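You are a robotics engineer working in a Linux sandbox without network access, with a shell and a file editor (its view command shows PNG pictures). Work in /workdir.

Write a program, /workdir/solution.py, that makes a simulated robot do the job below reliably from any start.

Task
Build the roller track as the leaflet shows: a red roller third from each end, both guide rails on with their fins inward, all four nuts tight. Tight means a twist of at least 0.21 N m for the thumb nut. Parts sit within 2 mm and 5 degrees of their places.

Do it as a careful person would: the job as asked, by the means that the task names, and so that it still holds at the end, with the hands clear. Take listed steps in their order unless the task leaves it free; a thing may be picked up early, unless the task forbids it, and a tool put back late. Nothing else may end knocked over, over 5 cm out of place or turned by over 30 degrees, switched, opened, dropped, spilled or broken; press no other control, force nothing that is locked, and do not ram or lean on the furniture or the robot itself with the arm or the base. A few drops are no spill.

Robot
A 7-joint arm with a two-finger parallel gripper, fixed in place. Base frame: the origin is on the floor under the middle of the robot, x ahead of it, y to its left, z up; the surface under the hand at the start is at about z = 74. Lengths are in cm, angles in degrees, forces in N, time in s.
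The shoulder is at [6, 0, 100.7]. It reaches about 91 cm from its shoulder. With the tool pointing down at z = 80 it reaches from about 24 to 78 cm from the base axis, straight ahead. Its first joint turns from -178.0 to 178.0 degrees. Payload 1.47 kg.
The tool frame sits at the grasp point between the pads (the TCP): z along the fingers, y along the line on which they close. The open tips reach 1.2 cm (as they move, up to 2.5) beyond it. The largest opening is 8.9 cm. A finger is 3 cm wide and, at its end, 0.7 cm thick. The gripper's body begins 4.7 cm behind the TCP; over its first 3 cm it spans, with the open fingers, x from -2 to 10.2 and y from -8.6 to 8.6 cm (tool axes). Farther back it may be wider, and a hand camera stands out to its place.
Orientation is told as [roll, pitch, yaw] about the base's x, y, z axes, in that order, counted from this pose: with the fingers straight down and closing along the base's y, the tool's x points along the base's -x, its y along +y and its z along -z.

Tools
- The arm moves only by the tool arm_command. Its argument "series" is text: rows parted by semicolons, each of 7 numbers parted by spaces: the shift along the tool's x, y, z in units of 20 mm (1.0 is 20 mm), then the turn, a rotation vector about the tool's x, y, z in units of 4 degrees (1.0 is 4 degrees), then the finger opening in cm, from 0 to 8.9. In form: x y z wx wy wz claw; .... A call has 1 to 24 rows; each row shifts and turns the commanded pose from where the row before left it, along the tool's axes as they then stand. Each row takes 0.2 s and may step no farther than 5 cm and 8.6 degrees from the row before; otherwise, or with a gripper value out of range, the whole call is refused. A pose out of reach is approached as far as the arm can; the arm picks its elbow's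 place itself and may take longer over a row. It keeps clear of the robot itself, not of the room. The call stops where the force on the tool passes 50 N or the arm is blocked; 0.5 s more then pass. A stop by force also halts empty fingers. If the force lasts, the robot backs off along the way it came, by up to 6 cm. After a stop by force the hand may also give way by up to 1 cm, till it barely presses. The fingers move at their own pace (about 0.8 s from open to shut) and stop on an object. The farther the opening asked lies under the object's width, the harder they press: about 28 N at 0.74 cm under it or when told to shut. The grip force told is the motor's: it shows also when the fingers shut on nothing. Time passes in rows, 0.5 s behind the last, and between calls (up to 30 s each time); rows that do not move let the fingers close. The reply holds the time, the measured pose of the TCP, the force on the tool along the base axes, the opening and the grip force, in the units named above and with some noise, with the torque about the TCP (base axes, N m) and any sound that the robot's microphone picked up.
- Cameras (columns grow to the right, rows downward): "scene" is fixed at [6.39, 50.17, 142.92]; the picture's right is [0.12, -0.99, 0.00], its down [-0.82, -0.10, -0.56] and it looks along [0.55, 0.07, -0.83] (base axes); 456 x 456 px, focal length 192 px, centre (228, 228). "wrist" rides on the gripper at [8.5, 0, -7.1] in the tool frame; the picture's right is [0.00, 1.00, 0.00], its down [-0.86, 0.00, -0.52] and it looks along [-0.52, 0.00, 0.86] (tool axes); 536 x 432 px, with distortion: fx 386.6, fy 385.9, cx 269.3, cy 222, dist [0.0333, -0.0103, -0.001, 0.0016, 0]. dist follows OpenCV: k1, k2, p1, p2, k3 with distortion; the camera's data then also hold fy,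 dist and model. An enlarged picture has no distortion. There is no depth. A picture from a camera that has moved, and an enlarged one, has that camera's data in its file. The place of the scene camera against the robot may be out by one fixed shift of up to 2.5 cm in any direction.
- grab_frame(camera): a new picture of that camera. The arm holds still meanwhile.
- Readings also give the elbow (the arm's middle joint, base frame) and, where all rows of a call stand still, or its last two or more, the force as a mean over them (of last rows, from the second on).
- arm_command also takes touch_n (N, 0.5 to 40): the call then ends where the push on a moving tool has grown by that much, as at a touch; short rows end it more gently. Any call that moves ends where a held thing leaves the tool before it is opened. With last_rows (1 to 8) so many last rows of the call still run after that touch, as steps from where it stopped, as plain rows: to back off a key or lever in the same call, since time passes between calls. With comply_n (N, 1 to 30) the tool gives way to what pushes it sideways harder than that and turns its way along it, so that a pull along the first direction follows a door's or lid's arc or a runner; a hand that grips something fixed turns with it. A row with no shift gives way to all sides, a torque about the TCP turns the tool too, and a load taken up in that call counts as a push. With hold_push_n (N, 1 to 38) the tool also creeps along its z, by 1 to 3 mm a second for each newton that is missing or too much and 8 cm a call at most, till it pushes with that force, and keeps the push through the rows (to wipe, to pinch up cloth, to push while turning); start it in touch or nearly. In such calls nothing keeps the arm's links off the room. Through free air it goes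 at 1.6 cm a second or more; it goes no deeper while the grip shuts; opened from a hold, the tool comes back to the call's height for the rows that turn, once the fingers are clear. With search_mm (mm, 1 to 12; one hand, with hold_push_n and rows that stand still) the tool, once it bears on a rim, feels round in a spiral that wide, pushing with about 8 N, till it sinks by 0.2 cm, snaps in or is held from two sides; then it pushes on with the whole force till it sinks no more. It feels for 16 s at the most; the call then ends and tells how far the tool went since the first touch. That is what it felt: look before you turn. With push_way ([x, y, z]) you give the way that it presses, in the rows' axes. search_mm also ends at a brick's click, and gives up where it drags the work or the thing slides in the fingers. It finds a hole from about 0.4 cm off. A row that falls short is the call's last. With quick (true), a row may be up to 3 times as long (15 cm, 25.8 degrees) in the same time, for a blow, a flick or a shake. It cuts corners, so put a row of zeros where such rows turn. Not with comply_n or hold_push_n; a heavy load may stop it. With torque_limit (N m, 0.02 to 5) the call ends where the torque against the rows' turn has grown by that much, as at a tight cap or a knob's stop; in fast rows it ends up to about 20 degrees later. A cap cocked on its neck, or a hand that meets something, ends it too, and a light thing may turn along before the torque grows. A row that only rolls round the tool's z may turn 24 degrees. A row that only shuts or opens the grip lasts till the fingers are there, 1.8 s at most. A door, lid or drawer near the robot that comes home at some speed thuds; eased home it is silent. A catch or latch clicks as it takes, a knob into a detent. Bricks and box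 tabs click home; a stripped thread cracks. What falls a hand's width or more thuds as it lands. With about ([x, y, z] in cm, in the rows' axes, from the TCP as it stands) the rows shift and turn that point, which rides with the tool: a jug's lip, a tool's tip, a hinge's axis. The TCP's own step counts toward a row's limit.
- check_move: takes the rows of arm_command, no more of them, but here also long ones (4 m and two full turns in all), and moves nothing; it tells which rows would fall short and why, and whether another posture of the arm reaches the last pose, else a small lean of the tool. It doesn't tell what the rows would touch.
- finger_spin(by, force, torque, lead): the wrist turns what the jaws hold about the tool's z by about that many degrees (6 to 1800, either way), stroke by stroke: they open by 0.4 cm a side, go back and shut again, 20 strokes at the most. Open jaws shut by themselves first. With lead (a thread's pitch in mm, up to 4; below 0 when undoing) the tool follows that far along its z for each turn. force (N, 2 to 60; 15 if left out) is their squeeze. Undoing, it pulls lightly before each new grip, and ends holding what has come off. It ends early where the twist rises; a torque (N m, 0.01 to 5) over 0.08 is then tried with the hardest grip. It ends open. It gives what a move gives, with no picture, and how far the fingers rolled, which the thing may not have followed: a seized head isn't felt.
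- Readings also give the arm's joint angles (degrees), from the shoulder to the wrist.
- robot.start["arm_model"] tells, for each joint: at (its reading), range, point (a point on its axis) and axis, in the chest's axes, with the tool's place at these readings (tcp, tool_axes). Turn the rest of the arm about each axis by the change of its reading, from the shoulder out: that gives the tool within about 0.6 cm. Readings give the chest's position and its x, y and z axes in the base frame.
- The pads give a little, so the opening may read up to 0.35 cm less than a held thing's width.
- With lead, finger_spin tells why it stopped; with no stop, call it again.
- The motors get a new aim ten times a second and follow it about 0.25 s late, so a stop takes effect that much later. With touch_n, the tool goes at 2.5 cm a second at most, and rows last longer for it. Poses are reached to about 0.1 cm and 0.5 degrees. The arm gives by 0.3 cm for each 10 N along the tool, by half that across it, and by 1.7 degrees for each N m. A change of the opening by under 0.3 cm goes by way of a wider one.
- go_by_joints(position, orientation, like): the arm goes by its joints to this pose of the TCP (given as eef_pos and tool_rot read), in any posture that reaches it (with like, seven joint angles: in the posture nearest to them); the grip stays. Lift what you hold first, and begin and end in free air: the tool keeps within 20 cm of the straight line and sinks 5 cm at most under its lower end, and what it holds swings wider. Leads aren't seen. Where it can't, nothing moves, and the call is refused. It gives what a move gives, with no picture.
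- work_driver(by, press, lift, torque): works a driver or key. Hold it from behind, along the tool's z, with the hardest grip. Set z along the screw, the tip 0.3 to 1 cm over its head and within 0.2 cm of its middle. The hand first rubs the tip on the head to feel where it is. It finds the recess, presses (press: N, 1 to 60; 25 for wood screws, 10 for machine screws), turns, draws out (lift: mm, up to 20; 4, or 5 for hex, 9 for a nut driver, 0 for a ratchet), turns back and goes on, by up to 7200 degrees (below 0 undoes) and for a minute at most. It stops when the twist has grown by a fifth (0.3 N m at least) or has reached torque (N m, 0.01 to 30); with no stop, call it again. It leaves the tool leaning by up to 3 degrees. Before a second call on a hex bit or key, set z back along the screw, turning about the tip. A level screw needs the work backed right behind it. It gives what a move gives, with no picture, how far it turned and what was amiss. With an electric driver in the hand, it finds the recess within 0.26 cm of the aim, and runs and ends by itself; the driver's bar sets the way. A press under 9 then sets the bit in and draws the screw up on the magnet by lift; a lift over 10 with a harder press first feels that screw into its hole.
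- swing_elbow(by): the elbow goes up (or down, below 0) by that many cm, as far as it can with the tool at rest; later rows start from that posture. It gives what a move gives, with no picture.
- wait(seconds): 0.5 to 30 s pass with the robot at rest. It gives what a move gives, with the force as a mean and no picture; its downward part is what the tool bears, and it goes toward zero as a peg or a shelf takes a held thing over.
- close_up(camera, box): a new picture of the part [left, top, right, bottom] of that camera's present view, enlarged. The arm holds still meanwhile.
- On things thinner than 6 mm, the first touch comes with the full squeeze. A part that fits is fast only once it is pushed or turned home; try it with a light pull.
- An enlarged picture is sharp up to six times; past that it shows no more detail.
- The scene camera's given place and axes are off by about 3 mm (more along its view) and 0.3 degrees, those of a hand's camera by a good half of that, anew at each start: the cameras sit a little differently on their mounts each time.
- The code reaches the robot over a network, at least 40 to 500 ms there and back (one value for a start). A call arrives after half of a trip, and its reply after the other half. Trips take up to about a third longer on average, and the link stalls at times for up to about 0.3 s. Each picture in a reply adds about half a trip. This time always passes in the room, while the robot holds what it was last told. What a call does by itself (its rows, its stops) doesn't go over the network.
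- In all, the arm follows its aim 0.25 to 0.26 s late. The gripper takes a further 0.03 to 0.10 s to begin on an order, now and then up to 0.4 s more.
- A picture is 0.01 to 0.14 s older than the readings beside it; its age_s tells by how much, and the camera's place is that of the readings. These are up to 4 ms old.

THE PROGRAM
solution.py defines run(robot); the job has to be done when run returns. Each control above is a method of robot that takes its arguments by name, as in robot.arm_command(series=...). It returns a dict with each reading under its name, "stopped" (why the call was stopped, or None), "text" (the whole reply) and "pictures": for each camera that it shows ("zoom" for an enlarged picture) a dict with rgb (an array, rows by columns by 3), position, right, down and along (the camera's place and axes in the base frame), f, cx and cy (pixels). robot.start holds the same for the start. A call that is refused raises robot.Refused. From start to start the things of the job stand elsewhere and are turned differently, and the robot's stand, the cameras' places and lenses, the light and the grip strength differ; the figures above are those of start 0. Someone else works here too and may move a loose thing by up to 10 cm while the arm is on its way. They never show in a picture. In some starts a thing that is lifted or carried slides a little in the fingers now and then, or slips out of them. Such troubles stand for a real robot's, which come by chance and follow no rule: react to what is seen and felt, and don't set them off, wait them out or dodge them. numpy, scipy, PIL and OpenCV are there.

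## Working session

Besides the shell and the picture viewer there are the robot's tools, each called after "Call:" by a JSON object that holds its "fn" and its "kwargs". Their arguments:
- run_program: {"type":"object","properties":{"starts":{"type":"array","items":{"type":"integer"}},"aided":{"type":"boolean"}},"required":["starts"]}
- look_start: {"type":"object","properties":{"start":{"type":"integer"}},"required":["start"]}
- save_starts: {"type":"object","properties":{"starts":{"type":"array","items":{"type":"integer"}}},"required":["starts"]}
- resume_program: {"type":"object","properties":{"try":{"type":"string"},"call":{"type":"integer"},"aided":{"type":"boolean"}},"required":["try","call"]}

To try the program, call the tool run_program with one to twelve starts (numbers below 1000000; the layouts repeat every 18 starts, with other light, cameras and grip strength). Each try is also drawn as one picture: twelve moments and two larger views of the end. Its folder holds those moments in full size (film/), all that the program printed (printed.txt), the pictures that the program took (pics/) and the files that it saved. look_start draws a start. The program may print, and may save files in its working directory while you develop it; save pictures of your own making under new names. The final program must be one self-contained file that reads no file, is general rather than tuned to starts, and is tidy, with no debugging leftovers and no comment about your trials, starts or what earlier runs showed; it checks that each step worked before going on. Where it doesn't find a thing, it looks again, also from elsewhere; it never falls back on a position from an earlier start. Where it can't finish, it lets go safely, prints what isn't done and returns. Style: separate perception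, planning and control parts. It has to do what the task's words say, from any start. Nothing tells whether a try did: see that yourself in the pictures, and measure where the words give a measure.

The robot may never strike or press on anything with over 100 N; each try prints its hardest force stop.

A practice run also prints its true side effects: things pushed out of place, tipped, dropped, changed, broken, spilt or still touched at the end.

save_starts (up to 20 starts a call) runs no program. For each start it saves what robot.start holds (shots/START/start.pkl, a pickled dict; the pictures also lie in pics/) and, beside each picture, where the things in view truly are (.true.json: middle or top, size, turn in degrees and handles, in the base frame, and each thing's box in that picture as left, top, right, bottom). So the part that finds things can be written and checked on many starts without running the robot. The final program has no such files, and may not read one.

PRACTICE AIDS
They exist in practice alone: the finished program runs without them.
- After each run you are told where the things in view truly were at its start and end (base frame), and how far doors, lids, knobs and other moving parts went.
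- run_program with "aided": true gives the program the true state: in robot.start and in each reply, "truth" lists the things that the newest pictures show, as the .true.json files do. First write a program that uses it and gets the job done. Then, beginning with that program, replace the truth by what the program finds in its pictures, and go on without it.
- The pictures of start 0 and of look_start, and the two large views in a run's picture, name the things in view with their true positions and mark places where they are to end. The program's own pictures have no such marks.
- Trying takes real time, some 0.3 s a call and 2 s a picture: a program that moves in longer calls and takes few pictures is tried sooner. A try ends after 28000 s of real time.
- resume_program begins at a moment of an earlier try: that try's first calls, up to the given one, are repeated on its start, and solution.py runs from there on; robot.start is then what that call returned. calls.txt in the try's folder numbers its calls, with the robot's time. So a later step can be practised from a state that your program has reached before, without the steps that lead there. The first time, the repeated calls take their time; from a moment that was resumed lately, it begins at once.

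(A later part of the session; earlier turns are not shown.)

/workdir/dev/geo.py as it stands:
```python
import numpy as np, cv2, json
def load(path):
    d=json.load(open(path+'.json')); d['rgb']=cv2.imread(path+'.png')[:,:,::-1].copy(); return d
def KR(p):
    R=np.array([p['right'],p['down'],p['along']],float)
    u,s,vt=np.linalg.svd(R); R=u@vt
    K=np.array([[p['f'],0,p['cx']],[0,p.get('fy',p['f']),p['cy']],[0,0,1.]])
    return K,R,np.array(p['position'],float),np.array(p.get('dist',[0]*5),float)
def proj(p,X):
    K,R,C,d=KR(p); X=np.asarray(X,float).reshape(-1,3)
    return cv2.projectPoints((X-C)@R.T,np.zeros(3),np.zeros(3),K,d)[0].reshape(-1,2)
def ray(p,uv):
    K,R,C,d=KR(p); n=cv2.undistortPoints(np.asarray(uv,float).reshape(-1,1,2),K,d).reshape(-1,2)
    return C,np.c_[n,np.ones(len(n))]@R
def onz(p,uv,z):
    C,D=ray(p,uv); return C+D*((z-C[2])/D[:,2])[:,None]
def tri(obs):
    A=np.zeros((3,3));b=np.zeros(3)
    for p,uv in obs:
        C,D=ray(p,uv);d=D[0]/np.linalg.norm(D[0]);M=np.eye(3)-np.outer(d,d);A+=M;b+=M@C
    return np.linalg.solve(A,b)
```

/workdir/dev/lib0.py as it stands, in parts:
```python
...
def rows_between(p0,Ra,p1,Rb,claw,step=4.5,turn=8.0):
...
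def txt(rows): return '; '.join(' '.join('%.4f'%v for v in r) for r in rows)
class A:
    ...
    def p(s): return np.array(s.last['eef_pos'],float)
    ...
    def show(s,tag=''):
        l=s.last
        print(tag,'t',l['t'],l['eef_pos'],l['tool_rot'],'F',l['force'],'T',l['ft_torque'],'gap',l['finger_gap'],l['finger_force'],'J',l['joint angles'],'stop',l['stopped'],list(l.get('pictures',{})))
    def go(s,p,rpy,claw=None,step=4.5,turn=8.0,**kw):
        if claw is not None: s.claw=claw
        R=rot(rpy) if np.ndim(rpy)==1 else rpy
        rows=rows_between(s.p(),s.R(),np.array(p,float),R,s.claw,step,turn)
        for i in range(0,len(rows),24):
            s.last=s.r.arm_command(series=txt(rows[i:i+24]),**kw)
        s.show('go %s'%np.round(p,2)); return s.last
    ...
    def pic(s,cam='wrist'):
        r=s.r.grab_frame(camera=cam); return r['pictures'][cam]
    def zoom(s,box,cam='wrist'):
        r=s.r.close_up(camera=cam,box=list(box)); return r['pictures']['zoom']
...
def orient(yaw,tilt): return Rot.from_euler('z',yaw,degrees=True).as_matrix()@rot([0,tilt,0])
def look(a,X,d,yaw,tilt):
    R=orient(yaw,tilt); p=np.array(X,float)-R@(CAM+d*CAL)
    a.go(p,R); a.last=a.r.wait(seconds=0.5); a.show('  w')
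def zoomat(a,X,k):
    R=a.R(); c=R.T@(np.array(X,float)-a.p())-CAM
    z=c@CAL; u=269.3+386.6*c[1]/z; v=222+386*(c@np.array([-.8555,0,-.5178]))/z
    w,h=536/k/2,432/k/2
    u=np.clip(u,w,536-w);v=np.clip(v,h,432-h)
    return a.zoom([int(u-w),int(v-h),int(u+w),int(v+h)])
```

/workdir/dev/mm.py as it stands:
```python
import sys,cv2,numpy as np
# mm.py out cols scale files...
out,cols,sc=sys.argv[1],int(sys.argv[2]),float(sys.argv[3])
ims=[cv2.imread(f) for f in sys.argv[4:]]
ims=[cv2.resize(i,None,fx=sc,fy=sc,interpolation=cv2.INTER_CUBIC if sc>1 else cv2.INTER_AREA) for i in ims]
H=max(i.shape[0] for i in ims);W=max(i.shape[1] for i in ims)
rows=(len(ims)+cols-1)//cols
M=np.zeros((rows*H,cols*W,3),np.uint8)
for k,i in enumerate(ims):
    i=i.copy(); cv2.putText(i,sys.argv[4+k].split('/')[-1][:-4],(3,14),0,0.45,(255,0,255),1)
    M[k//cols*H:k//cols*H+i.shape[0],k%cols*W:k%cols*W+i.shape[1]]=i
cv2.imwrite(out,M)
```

Call:
{"fn": "run_program", "kwargs": {"starts": [2]}}

```text
start 2: the program ran to its end; ended at 47 s after 44 calls; force stops 0; side effects: none; picture: runs/005_start2/film.png
truly, at the start (base frame, cm): roller middle [39.8, 27.8, 75.6], turned -89.0 degrees; roller middle [39.8, 24.5, 75.6], turned -89.0 degrees; brake roller middle [39.9, 14.6, 75.6], turned -89.0 degrees; roller middle [39.8, 21.2, 75.6], turned -89.0 degrees; roller middle [39.9, 17.9, 75.6], turned -89.0 degrees; roller middle [34.5, -30.2, 75.6], turned -92.0 degrees; roller middle [34.4, -33.4, 75.6], turned -92.0 degrees; brake roller middle [34.6, -26.9, 75.6], turned -92.0 degrees; roller middle [34.2, -36.7, 75.6], turned -92.0 degrees; roller middle [34.1, -40.1, 75.6], turned -92.0 degrees; guide rail middle [56.2, -4.5, 75.1], turned -83.0 degrees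; guide rail middle [62.7, -5.0, 75.1], turned 90.0 degrees; thumb nut middle [55.4, 24.4, 74.7], turned 31.0 degrees; thumb nut middle [53.9, 19.1, 74.7], turned 100.0 degrees; thumb nut middle [44.8, -29.0, 74.7], turned -120.0 degrees; thumb nut middle [61.4, -44.3, 74.7], turned -136.0 degrees
truly, at the end (base frame, cm): roller middle [39.8, 27.8, 75.6], turned -89.0 degrees; roller middle [39.8, 24.5, 75.6], turned -89.0 degrees; brake roller middle [39.9, 14.6, 75.6], turned -89.0 degrees; roller middle [39.8, 21.2, 75.6], turned -89.0 degrees; roller middle [39.9, 17.9, 75.6], turned -89.0 degrees; roller middle [34.5, -30.2, 75.6], turned -92.0 degrees; roller middle [34.4, -33.4, 75.6], turned -92.0 degrees; brake roller middle [34.6, -26.9, 75.6], turned -92.0 degrees; roller middle [34.2, -36.7, 75.6], turned -92.0 degrees; roller middle [34.1, -40.1, 75.6], turned -92.0 degrees; guide rail middle [56.2, -4.5, 75.1], turned -83.0 degrees; guide rail middle [62.7, -5.0, 75.1], turned 90.0 degrees; thumb nut middle [55.4, 24.4, 74.7], turned 31.0 degrees; thumb nut middle [53.9, 19.1, 74.7], turned 100.0 degrees; thumb nut middle [44.8, -29.0, 74.7], turned -120.0 degrees; thumb nut middle [61.4, -44.3, 74.7], turned -136.0 degrees
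None []
go [52.    6.63 88.87] t 21.3 [51.95, 6.66, 88.83] [-0.2, -0.2, 89.8] F [0.1, -0.5, 0.0] T [0.03, 0.01, -0.01] gap 8.88 0.1 J [-7.2, 4.6, 15.6, 125.5, -1.4, 49.8, 99.4] stop None []
  w t 22.5 [52.02, 6.67, 88.82] [-0.1, -0.2, 89.9] F [-0.3, -0.4, 0.5] T [0.04, 0.0, -0.04] gap 8.88 0.0 J [-7.2, 4.7, 15.6, 125.3, -1.4, 50.0, 99.4] stop None []
go [52.   11.37 88.87] t 29.3 [51.94, 9.92, 88.71] [-0.2, -0.3, -33.6] F [0.0, 0.2, -0.3] T [-0.01, -0.07, -0.03] gap 8.88 0.1 J [74.6, 105.1, -118.4, 117.0, 91.4, 121.5, 175.4] stop None []
  w t 30.5 [51.95, 9.89, 88.72] [-0.3, 0.0, -33.7] F [0.6, -1.1, -0.3] T [-0.04, -0.01, 0.01] gap 8.88 0.1 J [74.4, 104.8, -118.3, 116.7, 91.2, 121.6, 175.5] stop None []
go [52.   15.74 86.84] t 32.3 [51.95, 9.89, 88.71] [-0.3, 0.0, -33.7] F [0.6, 0.5, -0.8] T [0.01, -0.01, 0.03] gap 8.88 0.0 J [74.4, 104.8, -118.3, 116.7, 91.2, 121.6, 175.5] stop None []
  w t 33.6 [51.95, 9.89, 88.71] [-0.3, 0.0, -33.7] F [-0.5, 0.2, 0.2] T [-0.01, 0.02, 0.01] gap 8.88 0.1 J [74.4, 104.8, -118.3, 116.7, 91.2, 121.6, 175.5] stop None []
go [59.14  8.   84.54] t 35.4 [51.95, 9.89, 88.71] [-0.3, 0.0, -33.7] F [-0.7, -0.3, -0.4] T [-0.02, 0.0, 0.0] gap 8.88 0.1 J [74.4, 104.8, -118.3, 116.7, 91.2, 121.6, 175.5] stop None []
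  w t 36.7 [51.95, 9.89, 88.71] [-0.3, 0.0, -33.7] F [-0.1, -0.4, -0.1] T [0.01, 0.0, 0.01] gap 8.88 0.1 J [74.4, 104.8, -118.3, 116.7, 91.2, 121.6, 175.5] stop None []
go [62.7  13.91 83.29] t 38.5 [51.95, 9.89, 88.71] [-0.3, 0.0, -33.7] F [-0.8, 0.1, 0.6] T [0.0, 0.0, 0.05] gap 8.88 0.0 J [74.4, 104.8, -118.3, 116.7, 91.2, 121.6, 175.5] stop None []
  w t 39.7 [51.95, 9.89, 88.71] [-0.3, 0.0, -33.7] F [0.2, -0.4, -0.6] T [0.0, 0.02, 0.02] gap 8.88 0.1 J [74.4, 104.8, -118.3, 116.7, 91.2, 121.6, 175.5] stop None []
go [41.44 15.   86.14] t 41.5 [51.95, 9.89, 88.71] [-0.3, 0.0, -33.7] F [0.2, -0.6, 0.0] T [0.01, -0.02, -0.01] gap 8.88 0.1 J [74.4, 104.8, -118.3, 116.7, 91.2, 121.6, 175.5] stop None []
  w t 42.8 [51.95, 9.89, 88.71] [-0.3, 0.0, -33.7] F [-0.3, -0.1, -0.2] T [0.02, -0.01, 0.04] gap 8.88 0.0 J [74.4, 104.8, -118.3, 116.7, 91.2, 121.6, 175.5] stop None []
go [50.95 15.   85.  ] t 44.6 [51.95, 9.89, 88.71] [-0.3, 0.0, -33.7] F [-0.4, -0.7, 0.1] T [-0.02, 0.02, -0.03] gap 8.88 0.0 J [74.4, 104.8, -118.3, 116.7, 91.2, 121.6, 175.5] stop None []
  w t 46.0 [51.95, 9.89, 88.71] [-0.3, 0.0, -33.7] F [-0.8, -0.3, 0.3] T [0.03, 0.04, 0.0] gap 8.88 0.0 J [74.4, 104.8, -118.3, 116.7, 91.2, 121.6, 175.5] stop None []
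```

```bash
cd /workdir && sed -i 's/^        rows=rows_between(s.p(),s.R(),np.array(p,float),R,s.claw,step,turn)/        Ra=s.R(); p0=s.p(); p=np.array(p,float)\n        ya,yb=[np.degrees(np.arctan2(-M[0,1],M[1,1]))%360 for M in (Ra,R)]\n        if abs(ya-yb)>150:\n            Rm=orient((ya+yb)\/2,0); pm=(p0+p)\/2\n            rows=rows_between(p0,Ra,pm,Rm,s.claw,step,turn)+rows_between(pm,Rm,p,R,s.claw,step,turn)\n        else: rows=rows_between(p0,Ra,p,R,s.claw,step,turn)/' dev/lib0.py
cat dev/lib0.py > solution.py; cat >> solution.py <<'E'
def run(robot):
    a=A(robot)
    a.last=robot.go_by_joints(position=[42,-5,100],orientation=[0,0,180],like=[0,-10,0,110,0,70,0]); a.show('j')
    look(a,[45,-5,76],36,180,31); a.pic()
    S=[52,9,78]
    for yaw,tilt in [(180,31),(180,0),(180,-20),(90,0),(270,0),(270,-25)]:
        look(a,S,21,yaw,tilt); a.pic(); zoomat(a,S,3)
    S=[62.7,8,75]
    for yaw,tilt in [(270,-25),(180,31)]:
        look(a,S,20,yaw,tilt); a.pic(); zoomat(a,S,3)
    S=[45,15,75.6]
    for yaw,tilt in [(180,31),(180,-20)]:
        look(a,S,21,yaw,tilt); a.pic(); zoomat(a,S,3)
E
```

```text
(no output)
```

Call:
{"fn": "run_program", "kwargs": {"starts": [2]}}

```text
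start 2: the program ran to its end; ended at 52 s after 44 calls; force stops 0; side effects: none; picture: runs/006_start2/film.png
truly, at the start (base frame, cm): roller middle [39.8, 27.8, 75.6], turned -89.0 degrees; roller middle [39.8, 24.5, 75.6], turned -89.0 degrees; brake roller middle [39.9, 14.6, 75.6], turned -89.0 degrees; roller middle [39.8, 21.2, 75.6], turned -89.0 degrees; roller middle [39.9, 17.9, 75.6], turned -89.0 degrees; roller middle [34.5, -30.2, 75.6], turned -92.0 degrees; roller middle [34.4, -33.4, 75.6], turned -92.0 degrees; brake roller middle [34.6, -26.9, 75.6], turned -92.0 degrees; roller middle [34.2, -36.7, 75.6], turned -92.0 degrees; roller middle [34.1, -40.1, 75.6], turned -92.0 degrees; guide rail middle [56.2, -4.5, 75.1], turned -83.0 degrees; guide rail middle [62.7, -5.0, 75.1], turned 90.0 degrees; thumb nut middle [55.4, 24.4, 74.7], turned 31.0 degrees; thumb nut middle [53.9, 19.1, 74.7], turned 100.0 degrees; thumb nut middle [44.8, -29.0, 74.7], turned -120.0 degrees; thumb nut middle [61.4, -44.3, 74.7], turned -136.0 degrees
truly, at the end (base frame, cm): roller middle [39.8, 27.8, 75.6], turned -89.0 degrees; roller middle [39.8, 24.5, 75.6], turned -89.0 degrees; brake roller middle [39.9, 14.6, 75.6], turned -89.0 degrees; roller middle [39.8, 21.2, 75.6], turned -89.0 degrees; roller middle [39.9, 17.9, 75.6], turned -89.0 degrees; roller middle [34.5, -30.2, 75.6], turned -92.0 degrees; roller middle [34.4, -33.4, 75.6], turned -92.0 degrees; brake roller middle [34.6, -26.9, 75.6], turned -92.0 degrees; roller middle [34.2, -36.7, 75.6], turned -92.0 degrees; roller middle [34.1, -40.1, 75.6], turned -92.0 degrees; guide rail middle [56.2, -4.5, 75.1], turned -83.0 degrees; guide rail middle [62.7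, -5.0, 75.1], turned 90.0 degrees; thumb nut middle [55.4, 24.4, 74.7], turned 31.0 degrees; thumb nut middle [53.9, 19.1, 74.7], turned 100.0 degrees; thumb nut middle [44.8, -29.0, 74.7], turned -120.0 degrees; thumb nut middle [61.4, -44.3, 74.7], turned -136.0 degrees
2, 35.2, 26.2, 85.5, -10.3, 82.5, 16.3] stop None []
go [52.    6.63 88.87] t 21.0 [51.97, 6.62, 88.83] [-0.1, 0.1, 90.0] F [-0.1, -0.3, 0.3] T [0.03, 0.04, -0.03] gap 8.88 0.0 J [-7.3, 4.7, 15.8, 125.3, -1.8, 50.1, 99.6] stop None []
  w t 22.3 [51.99, 6.66, 88.81] [0.0, 0.1, 90.1] F [0.4, -0.3, 0.5] T [0.01, -0.01, -0.03] gap 8.88 0.1 J [-7.3, 4.8, 15.9, 125.2, -1.8, 50.2, 99.5] stop None []
go [52.   11.37 88.87] t 28.7 [52.01, 11.38, 88.8] [0.0, 0.1, -90.1] F [-0.8, 0.6, -0.5] T [0.0, 0.02, -0.02] gap 8.88 0.1 J [-11.1, 6.9, 25.5, 123.2, -3.7, 50.6, -73.3] stop None []
  w t 30.0 [52.01, 11.38, 88.83] [0.1, 0.1, -90.3] F [0.1, -0.2, 0.3] T [-0.04, -0.03, 0.02] gap 8.88 0.0 J [-11.1, 6.9, 25.5, 123.2, -3.7, 50.5, -73.1] stop None []
go [52.   15.74 86.84] t 32.5 [51.98, 15.72, 86.85] [0.0, -25.0, -89.7] F [-0.3, 0.4, -0.3] T [0.0, 0.0, 0.0] gap 8.88 0.1 J [2.9, 20.7, 28.3, 109.9, -33.4, 69.4, -42.7] stop None []
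  w t 33.7 [51.98, 15.68, 86.85] [-0.1, -25.0, -89.6] F [0.5, -0.8, 0.2] T [-0.02, 0.01, 0.01] gap 8.88 0.0 J [2.8, 20.7, 28.3, 109.9, -33.4, 69.3, -42.7] stop None []
go [62.7  13.91 83.29] t 36.0 [62.55, 14.22, 83.24] [-0.2, -24.8, -90.1] F [-0.9, 0.0, -0.4] T [-0.01, -0.03, 0.01] gap 8.88 0.0 J [5.5, 39.9, 22.7, 86.3, -38.6, 72.8, -47.8] stop None []
  w t 37.2 [62.56, 14.14, 83.33] [0.0, -24.8, -90.2] F [1.2, 0.1, 0.2] T [-0.03, -0.01, 0.0] gap 8.88 0.1 J [5.4, 39.6, 22.7, 86.7, -38.7, 72.5, -47.7] stop None []
go [59.14  8.   84.54] t 41.5 [59.26, 7.76, 84.42] [0.1, 30.9, 179.9] F [0.5, -0.3, 1.0] T [0.0, -0.03, -0.03] gap 8.88 0.0 J [10.0, 13.0, -6.6, 135.5, -43.0, 1.0, 46.9] stop None []
  w t 42.8 [59.27, 7.78, 84.42] [0.2, 30.8, -180.0] F [0.3, 0.1, 0.3] T [0.0, 0.01, 0.0] gap 8.88 0.1 J [9.8, 13.0, -6.3, 135.5, -42.8, 1.2, 46.6] stop None []
go [41.44 15.   86.14] t 45.3 [41.29, 14.71, 86.27] [0.0, 31.4, -180.0] F [0.4, 0.0, -0.2] T [-0.04, 0.0, -0.01] gap 8.88 0.1 J [27.8, -17.0, -9.0, 161.4, -67.4, 13.1, 82.0] stop None []
  w t 46.6 [41.29, 14.71, 86.27] [-0.1, 31.3, -180.0] F [-0.5, -0.3, -0.2] T [-0.03, -0.01, -0.01] gap 8.88 0.0 J [28.0, -17.0, -9.2, 161.4, -66.9, 13.1, 81.6] stop None []
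go [50.95 15.   85.  ] t 49.7 [51.02, 15.31, 84.8] [0.1, -20.1, 179.9] F [0.3, 0.0, 0.1] T [0.0, -0.02, 0.02] gap 8.88 0.1 J [38.7, 26.3, -26.0, 103.4, 16.3, 73.5, 5.8] stop None []
  w t 51.0 [51.0, 15.28, 84.82] [0.1, -20.1, 179.8] F [0.4, 1.2, -0.9] T [0.03, -0.01, 0.02] gap 8.88 0.1 J [38.8, 26.2, -26.0, 103.5, 16.3, 73.5, 5.8] stop None []
```

```bash
cd /workdir && grep -v '^go' runs/006_start2/printed.txt | cut -c1-170; ls runs/006_start2/pics/*.png | xargs -n1 basename | tr '\n' ' '; python3 dev/mm.py dev/v.png 3 1 $(ls runs/006_start2/pics/*zoom.png)
```

```text
j t 3.5 [42.0, -5.0, 99.99] [0.0, -0.1, 180.0] F [-0.9, -0.5, -0.5] T [-0.03, -0.01, 0.0] gap 8.88 0.1 J [-6.4, -21.7, -1.3, 132.9, -0.5, 68.8, -7.4] stop None []
  w t 6.4 [41.51, -5.03, 101.59] [0.0, 31.0, 180.0] F [-0.4, -0.4, -0.3] T [0.0, -0.01, -0.03] gap 8.88 0.1 J [-5.6, -47.3, -4.4, 159.0, 2.7, 37.5, -11.2] stop None []
  w t 9.8 [48.41, 9.08, 88.45] [0.0, 31.0, 180.0] F [-0.3, -0.1, -0.2] T [-0.04, 0.01, 0.0] gap 8.88 0.1 J [-19.2, -13.8, 33.3, 158.5, -6.0, 3.0, 21.3] stop None []
  w t 13.4 [54.32, 9.02, 88.97] [0.1, 0.3, 180.0] F [0.4, -0.6, 0.5] T [0.05, 0.02, 0.02] gap 8.88 0.0 J [-15.1, 10.1, 26.7, 119.3, -6.0, 51.6, 15.0] stop None []
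  w t 17.0 [58.0, 8.93, 87.43] [0.0, -20.2, -179.9] F [-1.0, 0.6, 0.1] T [0.01, -0.02, -0.02] gap 8.88 0.2 J [-11.2, 35.2, 26.2, 85.5, -10.3, 82.5, 16.3] stop None []
  w t 22.3 [51.99, 6.66, 88.81] [0.0, 0.1, 90.1] F [0.4, -0.3, 0.5] T [0.01, -0.01, -0.03] gap 8.88 0.1 J [-7.3, 4.8, 15.9, 125.2, -1.8, 50.2, 99.5] stop None []
  w t 30.0 [52.01, 11.38, 88.83] [0.1, 0.1, -90.3] F [0.1, -0.2, 0.3] T [-0.04, -0.03, 0.02] gap 8.88 0.0 J [-11.1, 6.9, 25.5, 123.2, -3.7, 50.5, -73.1] stop None []
  w t 33.7 [51.98, 15.68, 86.85] [-0.1, -25.0, -89.6] F [0.5, -0.8, 0.2] T [-0.02, 0.01, 0.01] gap 8.88 0.0 J [2.8, 20.7, 28.3, 109.9, -33.4, 69.3, -42.7] stop None []
  w t 37.2 [62.56, 14.14, 83.33] [0.0, -24.8, -90.2] F [1.2, 0.1, 0.2] T [-0.03, -0.01, 0.0] gap 8.88 0.1 J [5.4, 39.6, 22.7, 86.7, -38.7, 72.5, -47.7] stop None []
  w t 42.8 [59.27, 7.78, 84.42] [0.2, 30.8, -180.0] F [0.3, 0.1, 0.3] T [0.0, 0.01, 0.0] gap 8.88 0.1 J [9.8, 13.0, -6.3, 135.5, -42.8, 1.2, 46.6] stop None []
  w t 46.6 [41.29, 14.71, 86.27] [-0.1, 31.3, -180.0] F [-0.5, -0.3, -0.2] T [-0.03, -0.01, -0.01] gap 8.88 0.0 J [28.0, -17.0, -9.2, 161.4, -66.9, 13.1, 81.6] stop None 
  w t 51.0 [51.0, 15.28, 84.82] [0.1, -20.1, 179.8] F [0.4, 1.2, -0.9] T [0.03, -0.01, 0.02] gap 8.88 0.1 J [38.8, 26.2, -26.0, 103.5, 16.3, 73.5, 5.8] stop None []
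000_scene.png 000_wrist.png 005_wrist.png 008_wrist.png 009_zoom.png 013_wrist.png 014_zoom.png 018_wrist.png 019_zoom.png 023_wrist.png 024_zoom.png 028_wrist.png 029_zoom.png 033_wrist.png 034_zoom.png 037_wrist.png 038_zoom.png 042_wrist.png 043_zoom.png 047_wrist.png 048_zoom.png 051_wrist.png 052_zoom.png 
```

View /workdir/dev/v.png

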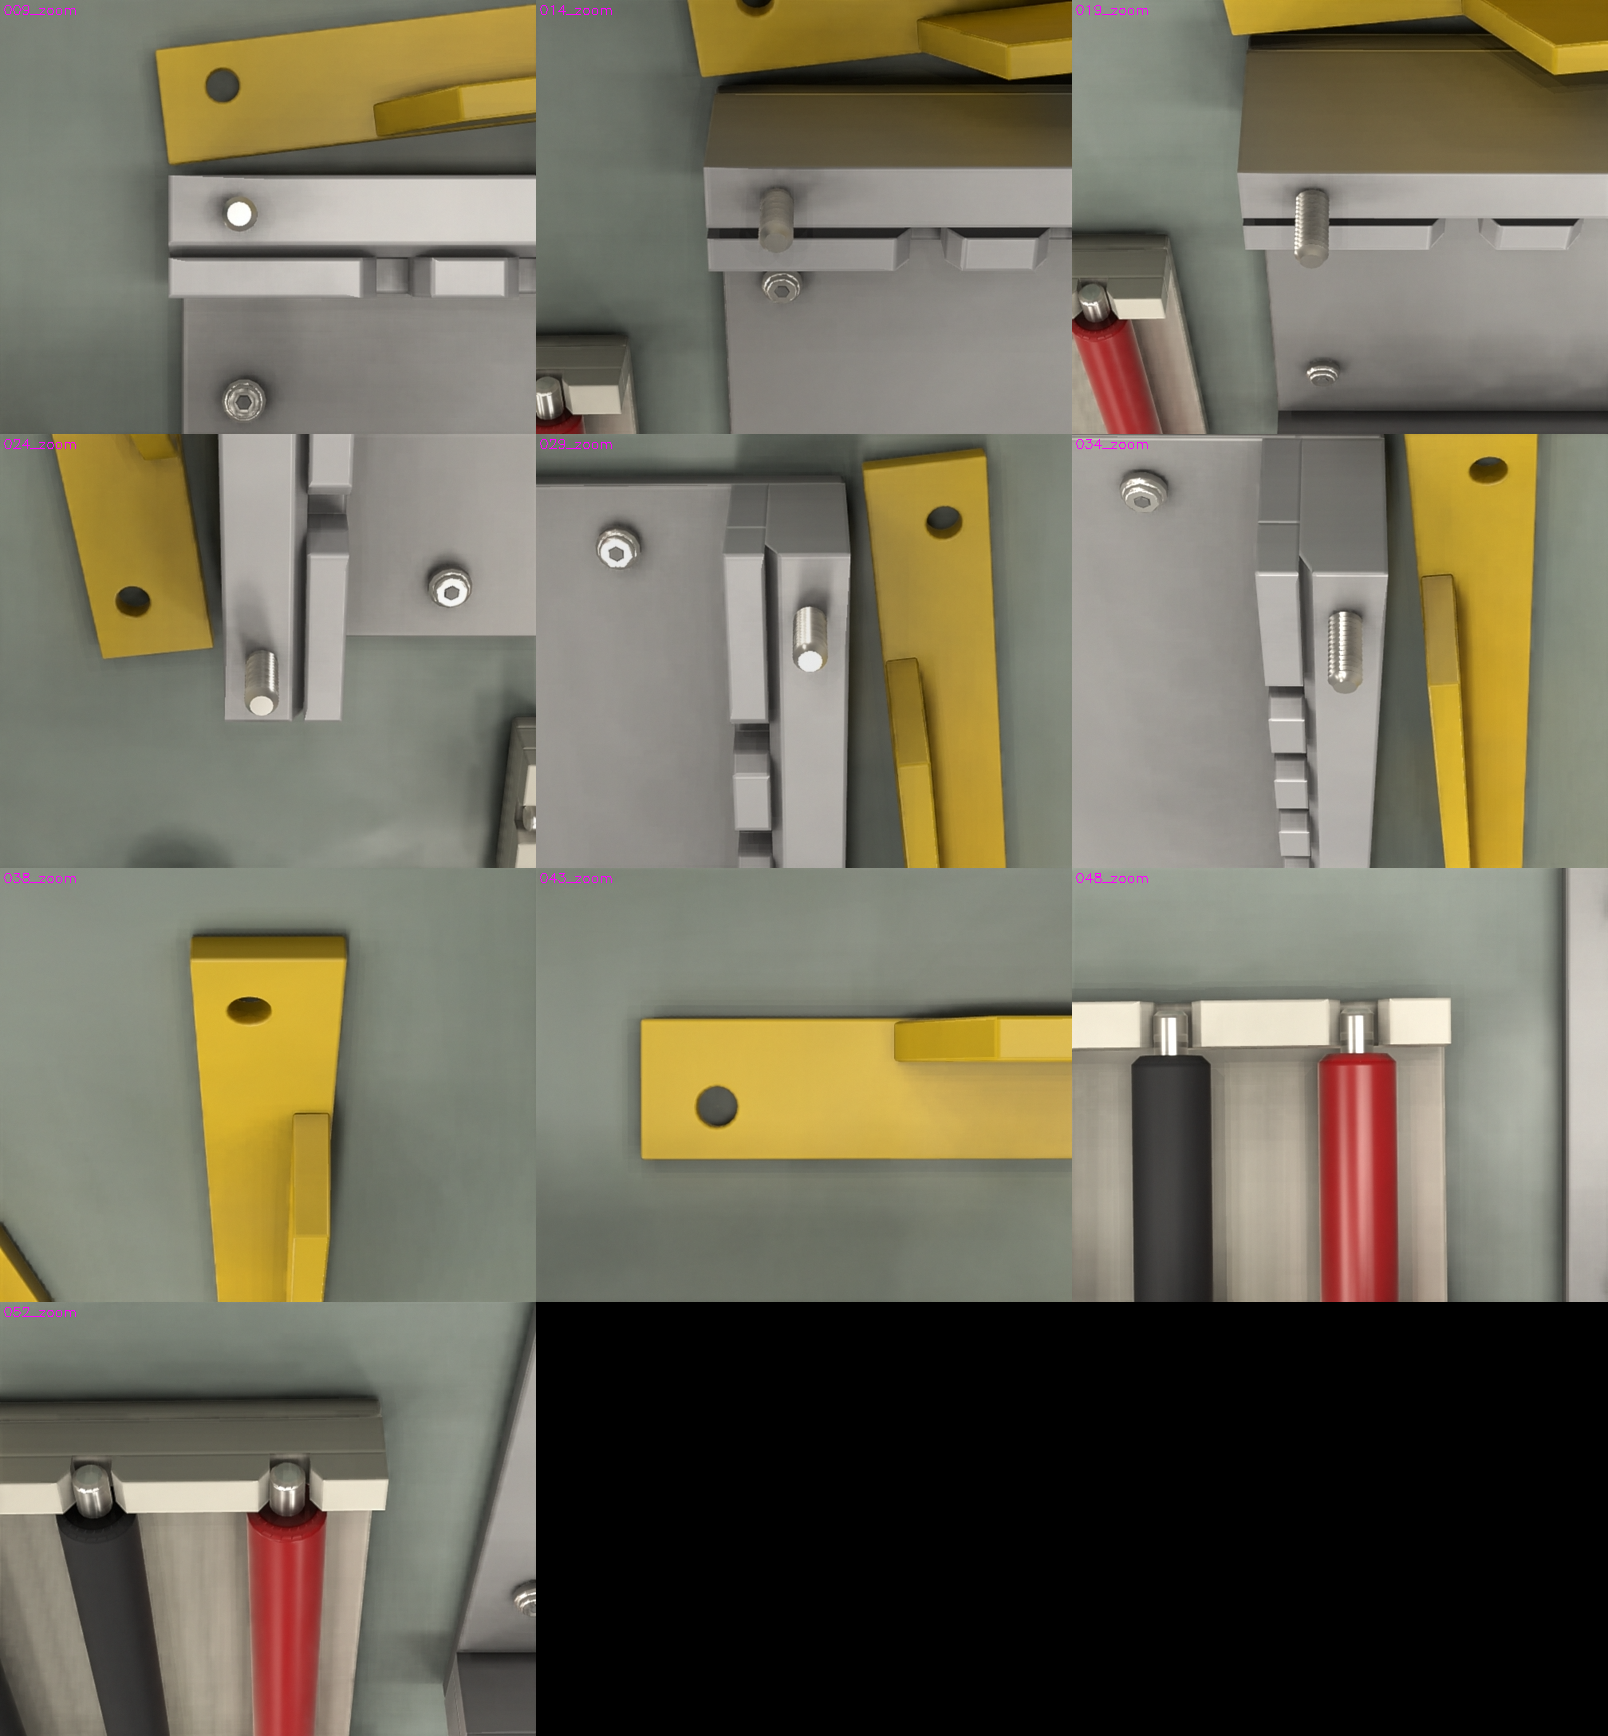

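```bash
cd /workdir/dev && cat > ba0.py <<'E'
from geo import *
from scipy.optimize import least_squares
from scipy.spatial.transform import Rotation as Rot
names=['009','014','019','024','029','034','038','043','048','052']
P={n:load(f'../runs/006_start2/pics/{n}_zoom') for n in names}
off={n:np.array([536*(i%3),434*(i//3)]) for i,n in enumerate(names)}
F={'stud':{'009':(239,214),'014':(776,238),'019':(1312,259),'024':(261,705),'029':(810,661),'034':(1345,685)},
'wo':{'009':(169,177),'014':(704,167),'019':(1238,173),'024':(225,719),'029':(850,553),'034':(1387,574)},
'wi':{'009':(169,297),'014':(709,271),'019':(1245,250),'024':(341,720),'029':(724,554),'034':(1256,573)},
'g1':{'009':(169,244),'014':(707,228),'024':(292,720),'029':(779,557),'034':(1311,574)},
'g2':{'009':(169,258),'014':(707,239),'024':(305,720),'029':(764,554),'034':(1297,573)},
'screw':{'009':(244,402),'014':(781,290),'024':(451,593),'029':(616,554),'034':(1142,502)},
'hole':{'009':(222,85),'024':(133,601),'029':(944,522),'034':(1488,470)},
'rc1':{'009':(170,163),'014':(702,76),'019':(1231,35),'024':(213,647),'029':(864,466)},
'rc2':{'009':(157,50),'024':(104,658),'029':(986,457)},
'slot_a':{'009':(361,297),'014':(895,269),'019':(1431,248),'024':(349,556),'029':(731,720)},
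'slot_b':{'009':(432,296),'014':(962,268),'019':(1495,248),'024':(351,488),'029':(734,775)},
'tooth_e':{'009':(505,296),'014':(1033,268),'019':(1565,248)},
'slot_floor':{'009':(393,292),'024':(347,498)},
'hole2':{'038':(249,1010),'043':(717,1106)},
'r2c1':{'038':(191,959),'043':(642,1158)},
'r2c2':{'038':(346,959),'043':(642,1020)},
'fin_b':{'038':(294,1114),'043':(895,1060)},
'fin_t1':{'038':(295,1235),'043':(998,1057)},
'fin_t2':{'038':(328,1235),'043':(998,1017)},
'rackc1':{'048':(1451,999),'052':(388,1480)},
'rackc2':{'048':(1450,1043),'052':(384,1509)},
'rack_s1':{'048':(1389,999),'052':(323,1481)},
'rack_s2':{'048':(1328,1000),'052':(258,1482)},
'rack_s3':{'048':(1202,1001),'052':(125,1483)},
}
def corr(p,c):
    K,R,C,d=KR(p); q=dict(p); q['position']=C+R.T@c[:3]; R2=Rot.from_rotvec(np.radians(c[3:])).as_matrix()@R
    q['right'],q['down'],q['along']=R2; return q
X0=np.array([tri([(P[n],np.array(uv)-off[n]) for n,uv in f.items()]) for f in F.values()])
def res(x):
    c=x[:6];X=x[6:].reshape(-1,3);Q={n:corr(P[n],c) for n in P};r=[]
    for Xi,f in zip(X,F.values()):
        for n,uv in f.items(): r+=list(proj(Q[n],Xi)[0]-(np.array(uv)-off[n]))
    return np.r_[r,c[:3]/.2,c[3:]/.2]
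x0=np.r_[np.zeros(6),X0.ravel()]
print('rms0',res(x0).std())
s=least_squares(res,x0,loss='soft_l1');print('rms',s.fun.std(),s.x[:6].round(3))
for k,X in zip(F,s.x[6:].reshape(-1,3)): print(k,X.round(3))
print(P['009']['f'],P['009']['cx'],P['009']['cy'],P['009']['position'],P['009']['right'])
np.save('c2.npy',s.x[:6])
i=0
for k,f in F.items():
    print(k,[ (n,s.fun[i+2*j:i+2*j+2].round(1).tolist()) for j,n in enumerate(f)]) if k in('stud','wo','wi') else 0; i+=2*len(f)
E
python3 ba0.py
```

```text
rms0 1.160440690248313
rms 0.85147251949019 [-0.009  0.027  0.112  0.026 -0.09  -0.114]
stud [52.094  9.519 78.972]
wo [52.786 10.833 77.586]
wi [50.582 10.843 77.598]
g1 [51.527 10.828 77.602]
g2 [51.28  10.838 77.58 ]
screw [48.232  9.522 74.858]
hole [54.816  9.964 74.41 ]
rc1 [53.165 11.104 74.404]
rc2 [55.545 11.349 74.415]
slot_a [50.571  7.323 77.573]
slot_b [50.587  6.043 77.584]
tooth_e [50.583  4.706 77.583]
slot_floor [50.583  6.643 76.612]
hole2 [62.358  9.55  74.475]
r2c1 [61.465 10.857 74.477]
r2c2 [63.866 10.848 74.483]
fin_b [63.156  6.456 74.543]
fin_t1 [63.176  4.942 76.281]
fin_t2 [63.805  4.941 76.283]
rackc1 [46.488 13.037 75.869]
rackc2 [45.704 13.045 75.857]
rack_s1 [46.487 14.131 75.885]
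rack_s2 [46.469 15.216 75.888]
rack_s3 [46.452 17.444 75.886]
1159.5 264.6 219.8 [52.03, 9.09, 98.86] [0.0008, -1.0, -0.0013]
stud [('009', [0.6, -0.8]), ('014', [1.2, 1.4]), ('019', [-0.8, -0.1]), ('024', [0.6, 0.0]), ('029', [0.2, -1.4]), ('034', [0.3, 0.1])]
wo [('009', [0.2, -1.2]), ('014', [1.1, -0.7]), ('019', [-0.6, -0.3]), ('024', [0.7, 2.9]), ('029', [-0.9, 0.5]), ('034', [-0.2, -0.2])]
wi [('009', [-0.3, -0.4]), ('014', [0.8, -1.9]), ('019', [-0.0, -1.4]), ('024', [0.5, 2.8]), ('029', [-1.4, 0.1]), ('034', [-0.3, 0.7])]
```

```bash
cd /workdir && cat dev/lib0.py > solution.py; cat >> solution.py <<'E'
class B(A):
    def sync(s): s.cp=s.p(); s.cR=s.R()
    def mv(s,p,R=None,claw=None,step=4.5,hold=0,**kw):
        if claw is not None: s.claw=claw
        R=s.cR if R is None else R; p=np.array(p,float)
        rows=rows_between(s.cp,s.cR,p,R,s.claw,step)+[[0]*6+[s.claw]]*hold
        s.last=s.r.arm_command(series=txt(rows),**kw); s.cp=p; s.cR=R; s.err('mv')
    def err(s,tag):
        print(tag,s.last['t'],s.cp.round(2),'err',(s.p()-s.cp).round(2),np.degrees(Rot.from_matrix(s.R()@s.cR.T).as_rotvec()).round(2),'F',s.last['force'],'gap',s.last['finger_gap'],s.last['stopped'])
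    def w(s,t=0.5): s.last=s.r.wait(seconds=t); s.err('   w')
def run(robot):
    a=B(robot)
    a.last=robot.go_by_joints(position=[50,-30,95],orientation=[0,0,150],like=[-30,-10,0,110,0,70,0]); a.show('j')
    a.cp=np.array([50,-30,95.]); a.cR=orient(150,0); a.w()
    a.mv([45,-5,85],orient(180,0)); a.w(); a.w(2)
    for d in [.02,.05,.1,.2,.1,.05,0,-.05,-.1,-.3]: a.mv([45,-5+d,85])
    for d in [.05,.1,.2,.1,0,-.1]: a.mv([45+d,-5.3,85])
    a.mv([45,-5,83]); a.w()
    a.mv([60,10,85],orient(100,0)); a.w()
    a.mv([60,10,83]); a.w()
    a.mv([52,-35,85],orient(150,0)); a.w()
    for g in [8.9,5,3.6,2.8,2.0,1.4,0.65,0]:
        a.mv([52,-35,77.3],claw=g,hold=4)
        if g in (3.6,1.4,0): a.pic()
        a.mv([52,-35,74.3],step=0.15,touch_n=3); print('TOUCH',g,a.last['finger_gap'],a.last['eef_pos'],a.last['force'])
        if g==5: print(a.last['text'])
        a.sync(); a.w(); 
    a.mv([50,-38,95],orient(150,0),claw=2.0);
    a.mv([45,-45,110],orient(150,0),claw=2.0);a.w()
    sc=robot.start['pictures']['scene']
    for yaw,tilt in [(180,-60),(90,0),(180,0)]:
        a.mv([45,-42,112],orient(yaw,tilt));a.w()
        u,v=proj(sc,a.p()-a.R()[:,2]*3)[0]; a.zoom([int(u-55),int(v-55),int(u+55),int(v+55)],'scene')
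E
```

```text
(no output)
```

Call:
{"fn": "run_program", "kwargs": {"starts": [2]}}

```text
start 2: the program ran to its end; ended at 105 s after 68 calls; force stops 0; side effects: none; picture: runs/007_start2/film.png
truly, at the start (base frame, cm): roller middle [39.8, 27.8, 75.6], turned -89.0 degrees; roller middle [39.8, 24.5, 75.6], turned -89.0 degrees; brake roller middle [39.9, 14.6, 75.6], turned -89.0 degrees; roller middle [39.8, 21.2, 75.6], turned -89.0 degrees; roller middle [39.9, 17.9, 75.6], turned -89.0 degrees; roller middle [34.5, -30.2, 75.6], turned -92.0 degrees; roller middle [34.4, -33.4, 75.6], turned -92.0 degrees; brake roller middle [34.6, -26.9, 75.6], turned -92.0 degrees; roller middle [34.2, -36.7, 75.6], turned -92.0 degrees; roller middle [34.1, -40.1, 75.6], turned -92.0 degrees; guide rail middle [56.2, -4.5, 75.1], turned -83.0 degrees; guide rail middle [62.7, -5.0, 75.1], turned 90.0 degrees; thumb nut middle [55.4, 24.4, 74.7], turned 31.0 degrees; thumb nut middle [53.9, 19.1, 74.7], turned 100.0 degrees; thumb nut middle [44.8, -29.0, 74.7], turned -120.0 degrees; thumb nut middle [61.4, -44.3, 74.7], turned -136.0 degrees
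truly, at the end (base frame, cm): roller middle [39.8, 27.8, 75.6], turned -89.0 degrees; roller middle [39.8, 24.5, 75.6], turned -89.0 degrees; brake roller middle [39.9, 14.6, 75.6], turned -89.0 degrees; roller middle [39.8, 21.2, 75.6], turned -89.0 degrees; roller middle [39.9, 17.9, 75.6], turned -89.0 degrees; roller middle [34.5, -30.2, 75.6], turned -92.0 degrees; roller middle [34.4, -33.4, 75.6], turned -92.0 degrees; brake roller middle [34.6, -26.9, 75.6], turned -92.0 degrees; roller middle [34.2, -36.7, 75.6], turned -92.0 degrees; roller middle [34.1, -40.1, 75.6], turned -92.0 degrees; guide rail middle [57.7, -10.3, 75.1], turned -83.0 degrees; guide rail middle [62.7, -5.0, 75.1], turned 90.0 degrees; thumb nut middle [53.9, 19.1, 74.7], turned 100.0 degrees; thumb nut middle [44.8, -29.0, 74.7], turned -120.0 degrees; thumb nut middle [61.4, -44.3, 74.7], turned -136.0 degrees; roller rest middle [34.4, -33.5, 74.9], turned -92.0 degrees
7  76.53] err [0.01 0.01 0.  ] [0. 0. 0.] F [-0.5, 0.2, -0.2] gap 1.95 None
mv 70.8 [ 52.  -35.   77.3] err [ 0.01 -0.02 -0.03] [0.  0.  0.1] F [-1.0, 1.0, -0.2] gap 1.36 None
mv 73.5 [ 52.  -35.   74.3] err [-0.08 -0.12  2.21] [0.05 0.09 0.1 ] F [-0.3, 0.1, 0.2] gap 1.36 stopped in row 8: the force on the tool changed by as much as was asked; the commanded pose now lies on the row's line, as far along as the tool got
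TOUCH 1.4 1.36 [51.92, -35.12, 76.51] [-0.3, 0.1, 0.2]
   w 74.8 [ 51.92 -35.12  76.51] err [0.02 0.   0.  ] [-0.05 -0.09 -0.1 ] F [-0.3, 0.2, -0.1] gap 1.36 None
mv 76.6 [ 52.  -35.   77.3] err [-0.01  0.06 -0.02] [-0.05 -0.09  0.3 ] F [-0.6, -0.1, 0.6] gap 0.62 None
mv 78.9 [ 52.  -35.   74.3] err [0.02 0.05 2.2 ] [-0.05 -0.09  0.3 ] F [0.6, -0.3, 0.5] gap 0.62 stopped in row 7: the force on the tool changed by as much as was asked; the commanded pose now lies on the row's line, as far along as the tool got
TOUCH 0.65 0.62 [52.02, -34.95, 76.5] [0.6, -0.3, 0.5]
   w 80.1 [ 52.02 -34.95  76.5 ] err [0. 0. 0.] [0. 0. 0.] F [0.6, 0.1, 0.5] gap 0.62 None
mv 81.9 [ 52.  -35.   77.3] err [ 0.03  0.04 -0.04] [0. 0. 0.] F [0.0, 0.4, -0.2] gap 0.0 None
mv 84.5 [ 52.  -35.   74.3] err [-0.01  0.09  2.13] [0. 0. 0.] F [0.2, -0.9, 0.5] gap 0.0 stopped in row 7: the force on the tool changed by as much as was asked; the commanded pose now lies on the row's line, as far along as the tool got
TOUCH 0 0.0 [51.99, -34.91, 76.43] [0.2, -0.9, 0.5]
   w 85.8 [ 51.99 -34.91  76.43] err [0.   0.01 0.  ] [0. 0. 0.] F [-0.7, 0.3, 0.9] gap 0.0 None
mv 88.3 [ 50. -38.  95.] err [ 0.11 -0.13 -0.32] [0.  0.  0.2] F [0.1, 1.0, 0.1] gap 2.0 None
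mv 90.0 [ 45. -45. 110.] err [ 0.09 -0.02 -0.28] [ 0.   0.  -0.3] F [-0.3, -0.4, 0.7] gap 2.0 None
   w 91.3 [ 45. -45. 110.] err [ 0.1  -0.01 -0.3 ] [ 0.05  0.09 -0.3 ] F [-0.2, -0.2, -0.6] gap 2.0 None
mv 92.5 [ 45. -42. 112.] err [ 0.11 -2.6  -1.99] [-13.48 -50.13 -23.33] F [1.1, 0.3, -0.6] gap 2.0 None
   w 93.8 [ 45. -42. 112.] err [ 0.08 -2.53 -1.95] [-13.46 -50.03 -23.33] F [-0.3, 0.2, -0.5] gap 2.0 None
mv 98.5 [ 45. -42. 112.] err [-0.04 -2.64 -1.74] [-13.61 -50.   -23.37] F [0.0, -0.3, 0.5] gap 2.0 None
   w 99.8 [ 45. -42. 112.] err [-0.03 -2.64 -1.74] [-13.61 -50.   -23.37] F [-0.2, -0.3, 0.2] gap 2.0 None
mv 103.4 [ 45. -42. 112.] err [-0.03 -2.67 -1.79] [-13.3  -50.11 -23.09] F [-0.3, 0.3, 0.3] gap 2.0 None
   w 104.6 [ 45. -42. 112.] err [-0.03 -2.68 -1.78] [-13.25 -50.12 -23.28] F [-0.3, -0.5, -0.7] gap 2.0 None
```

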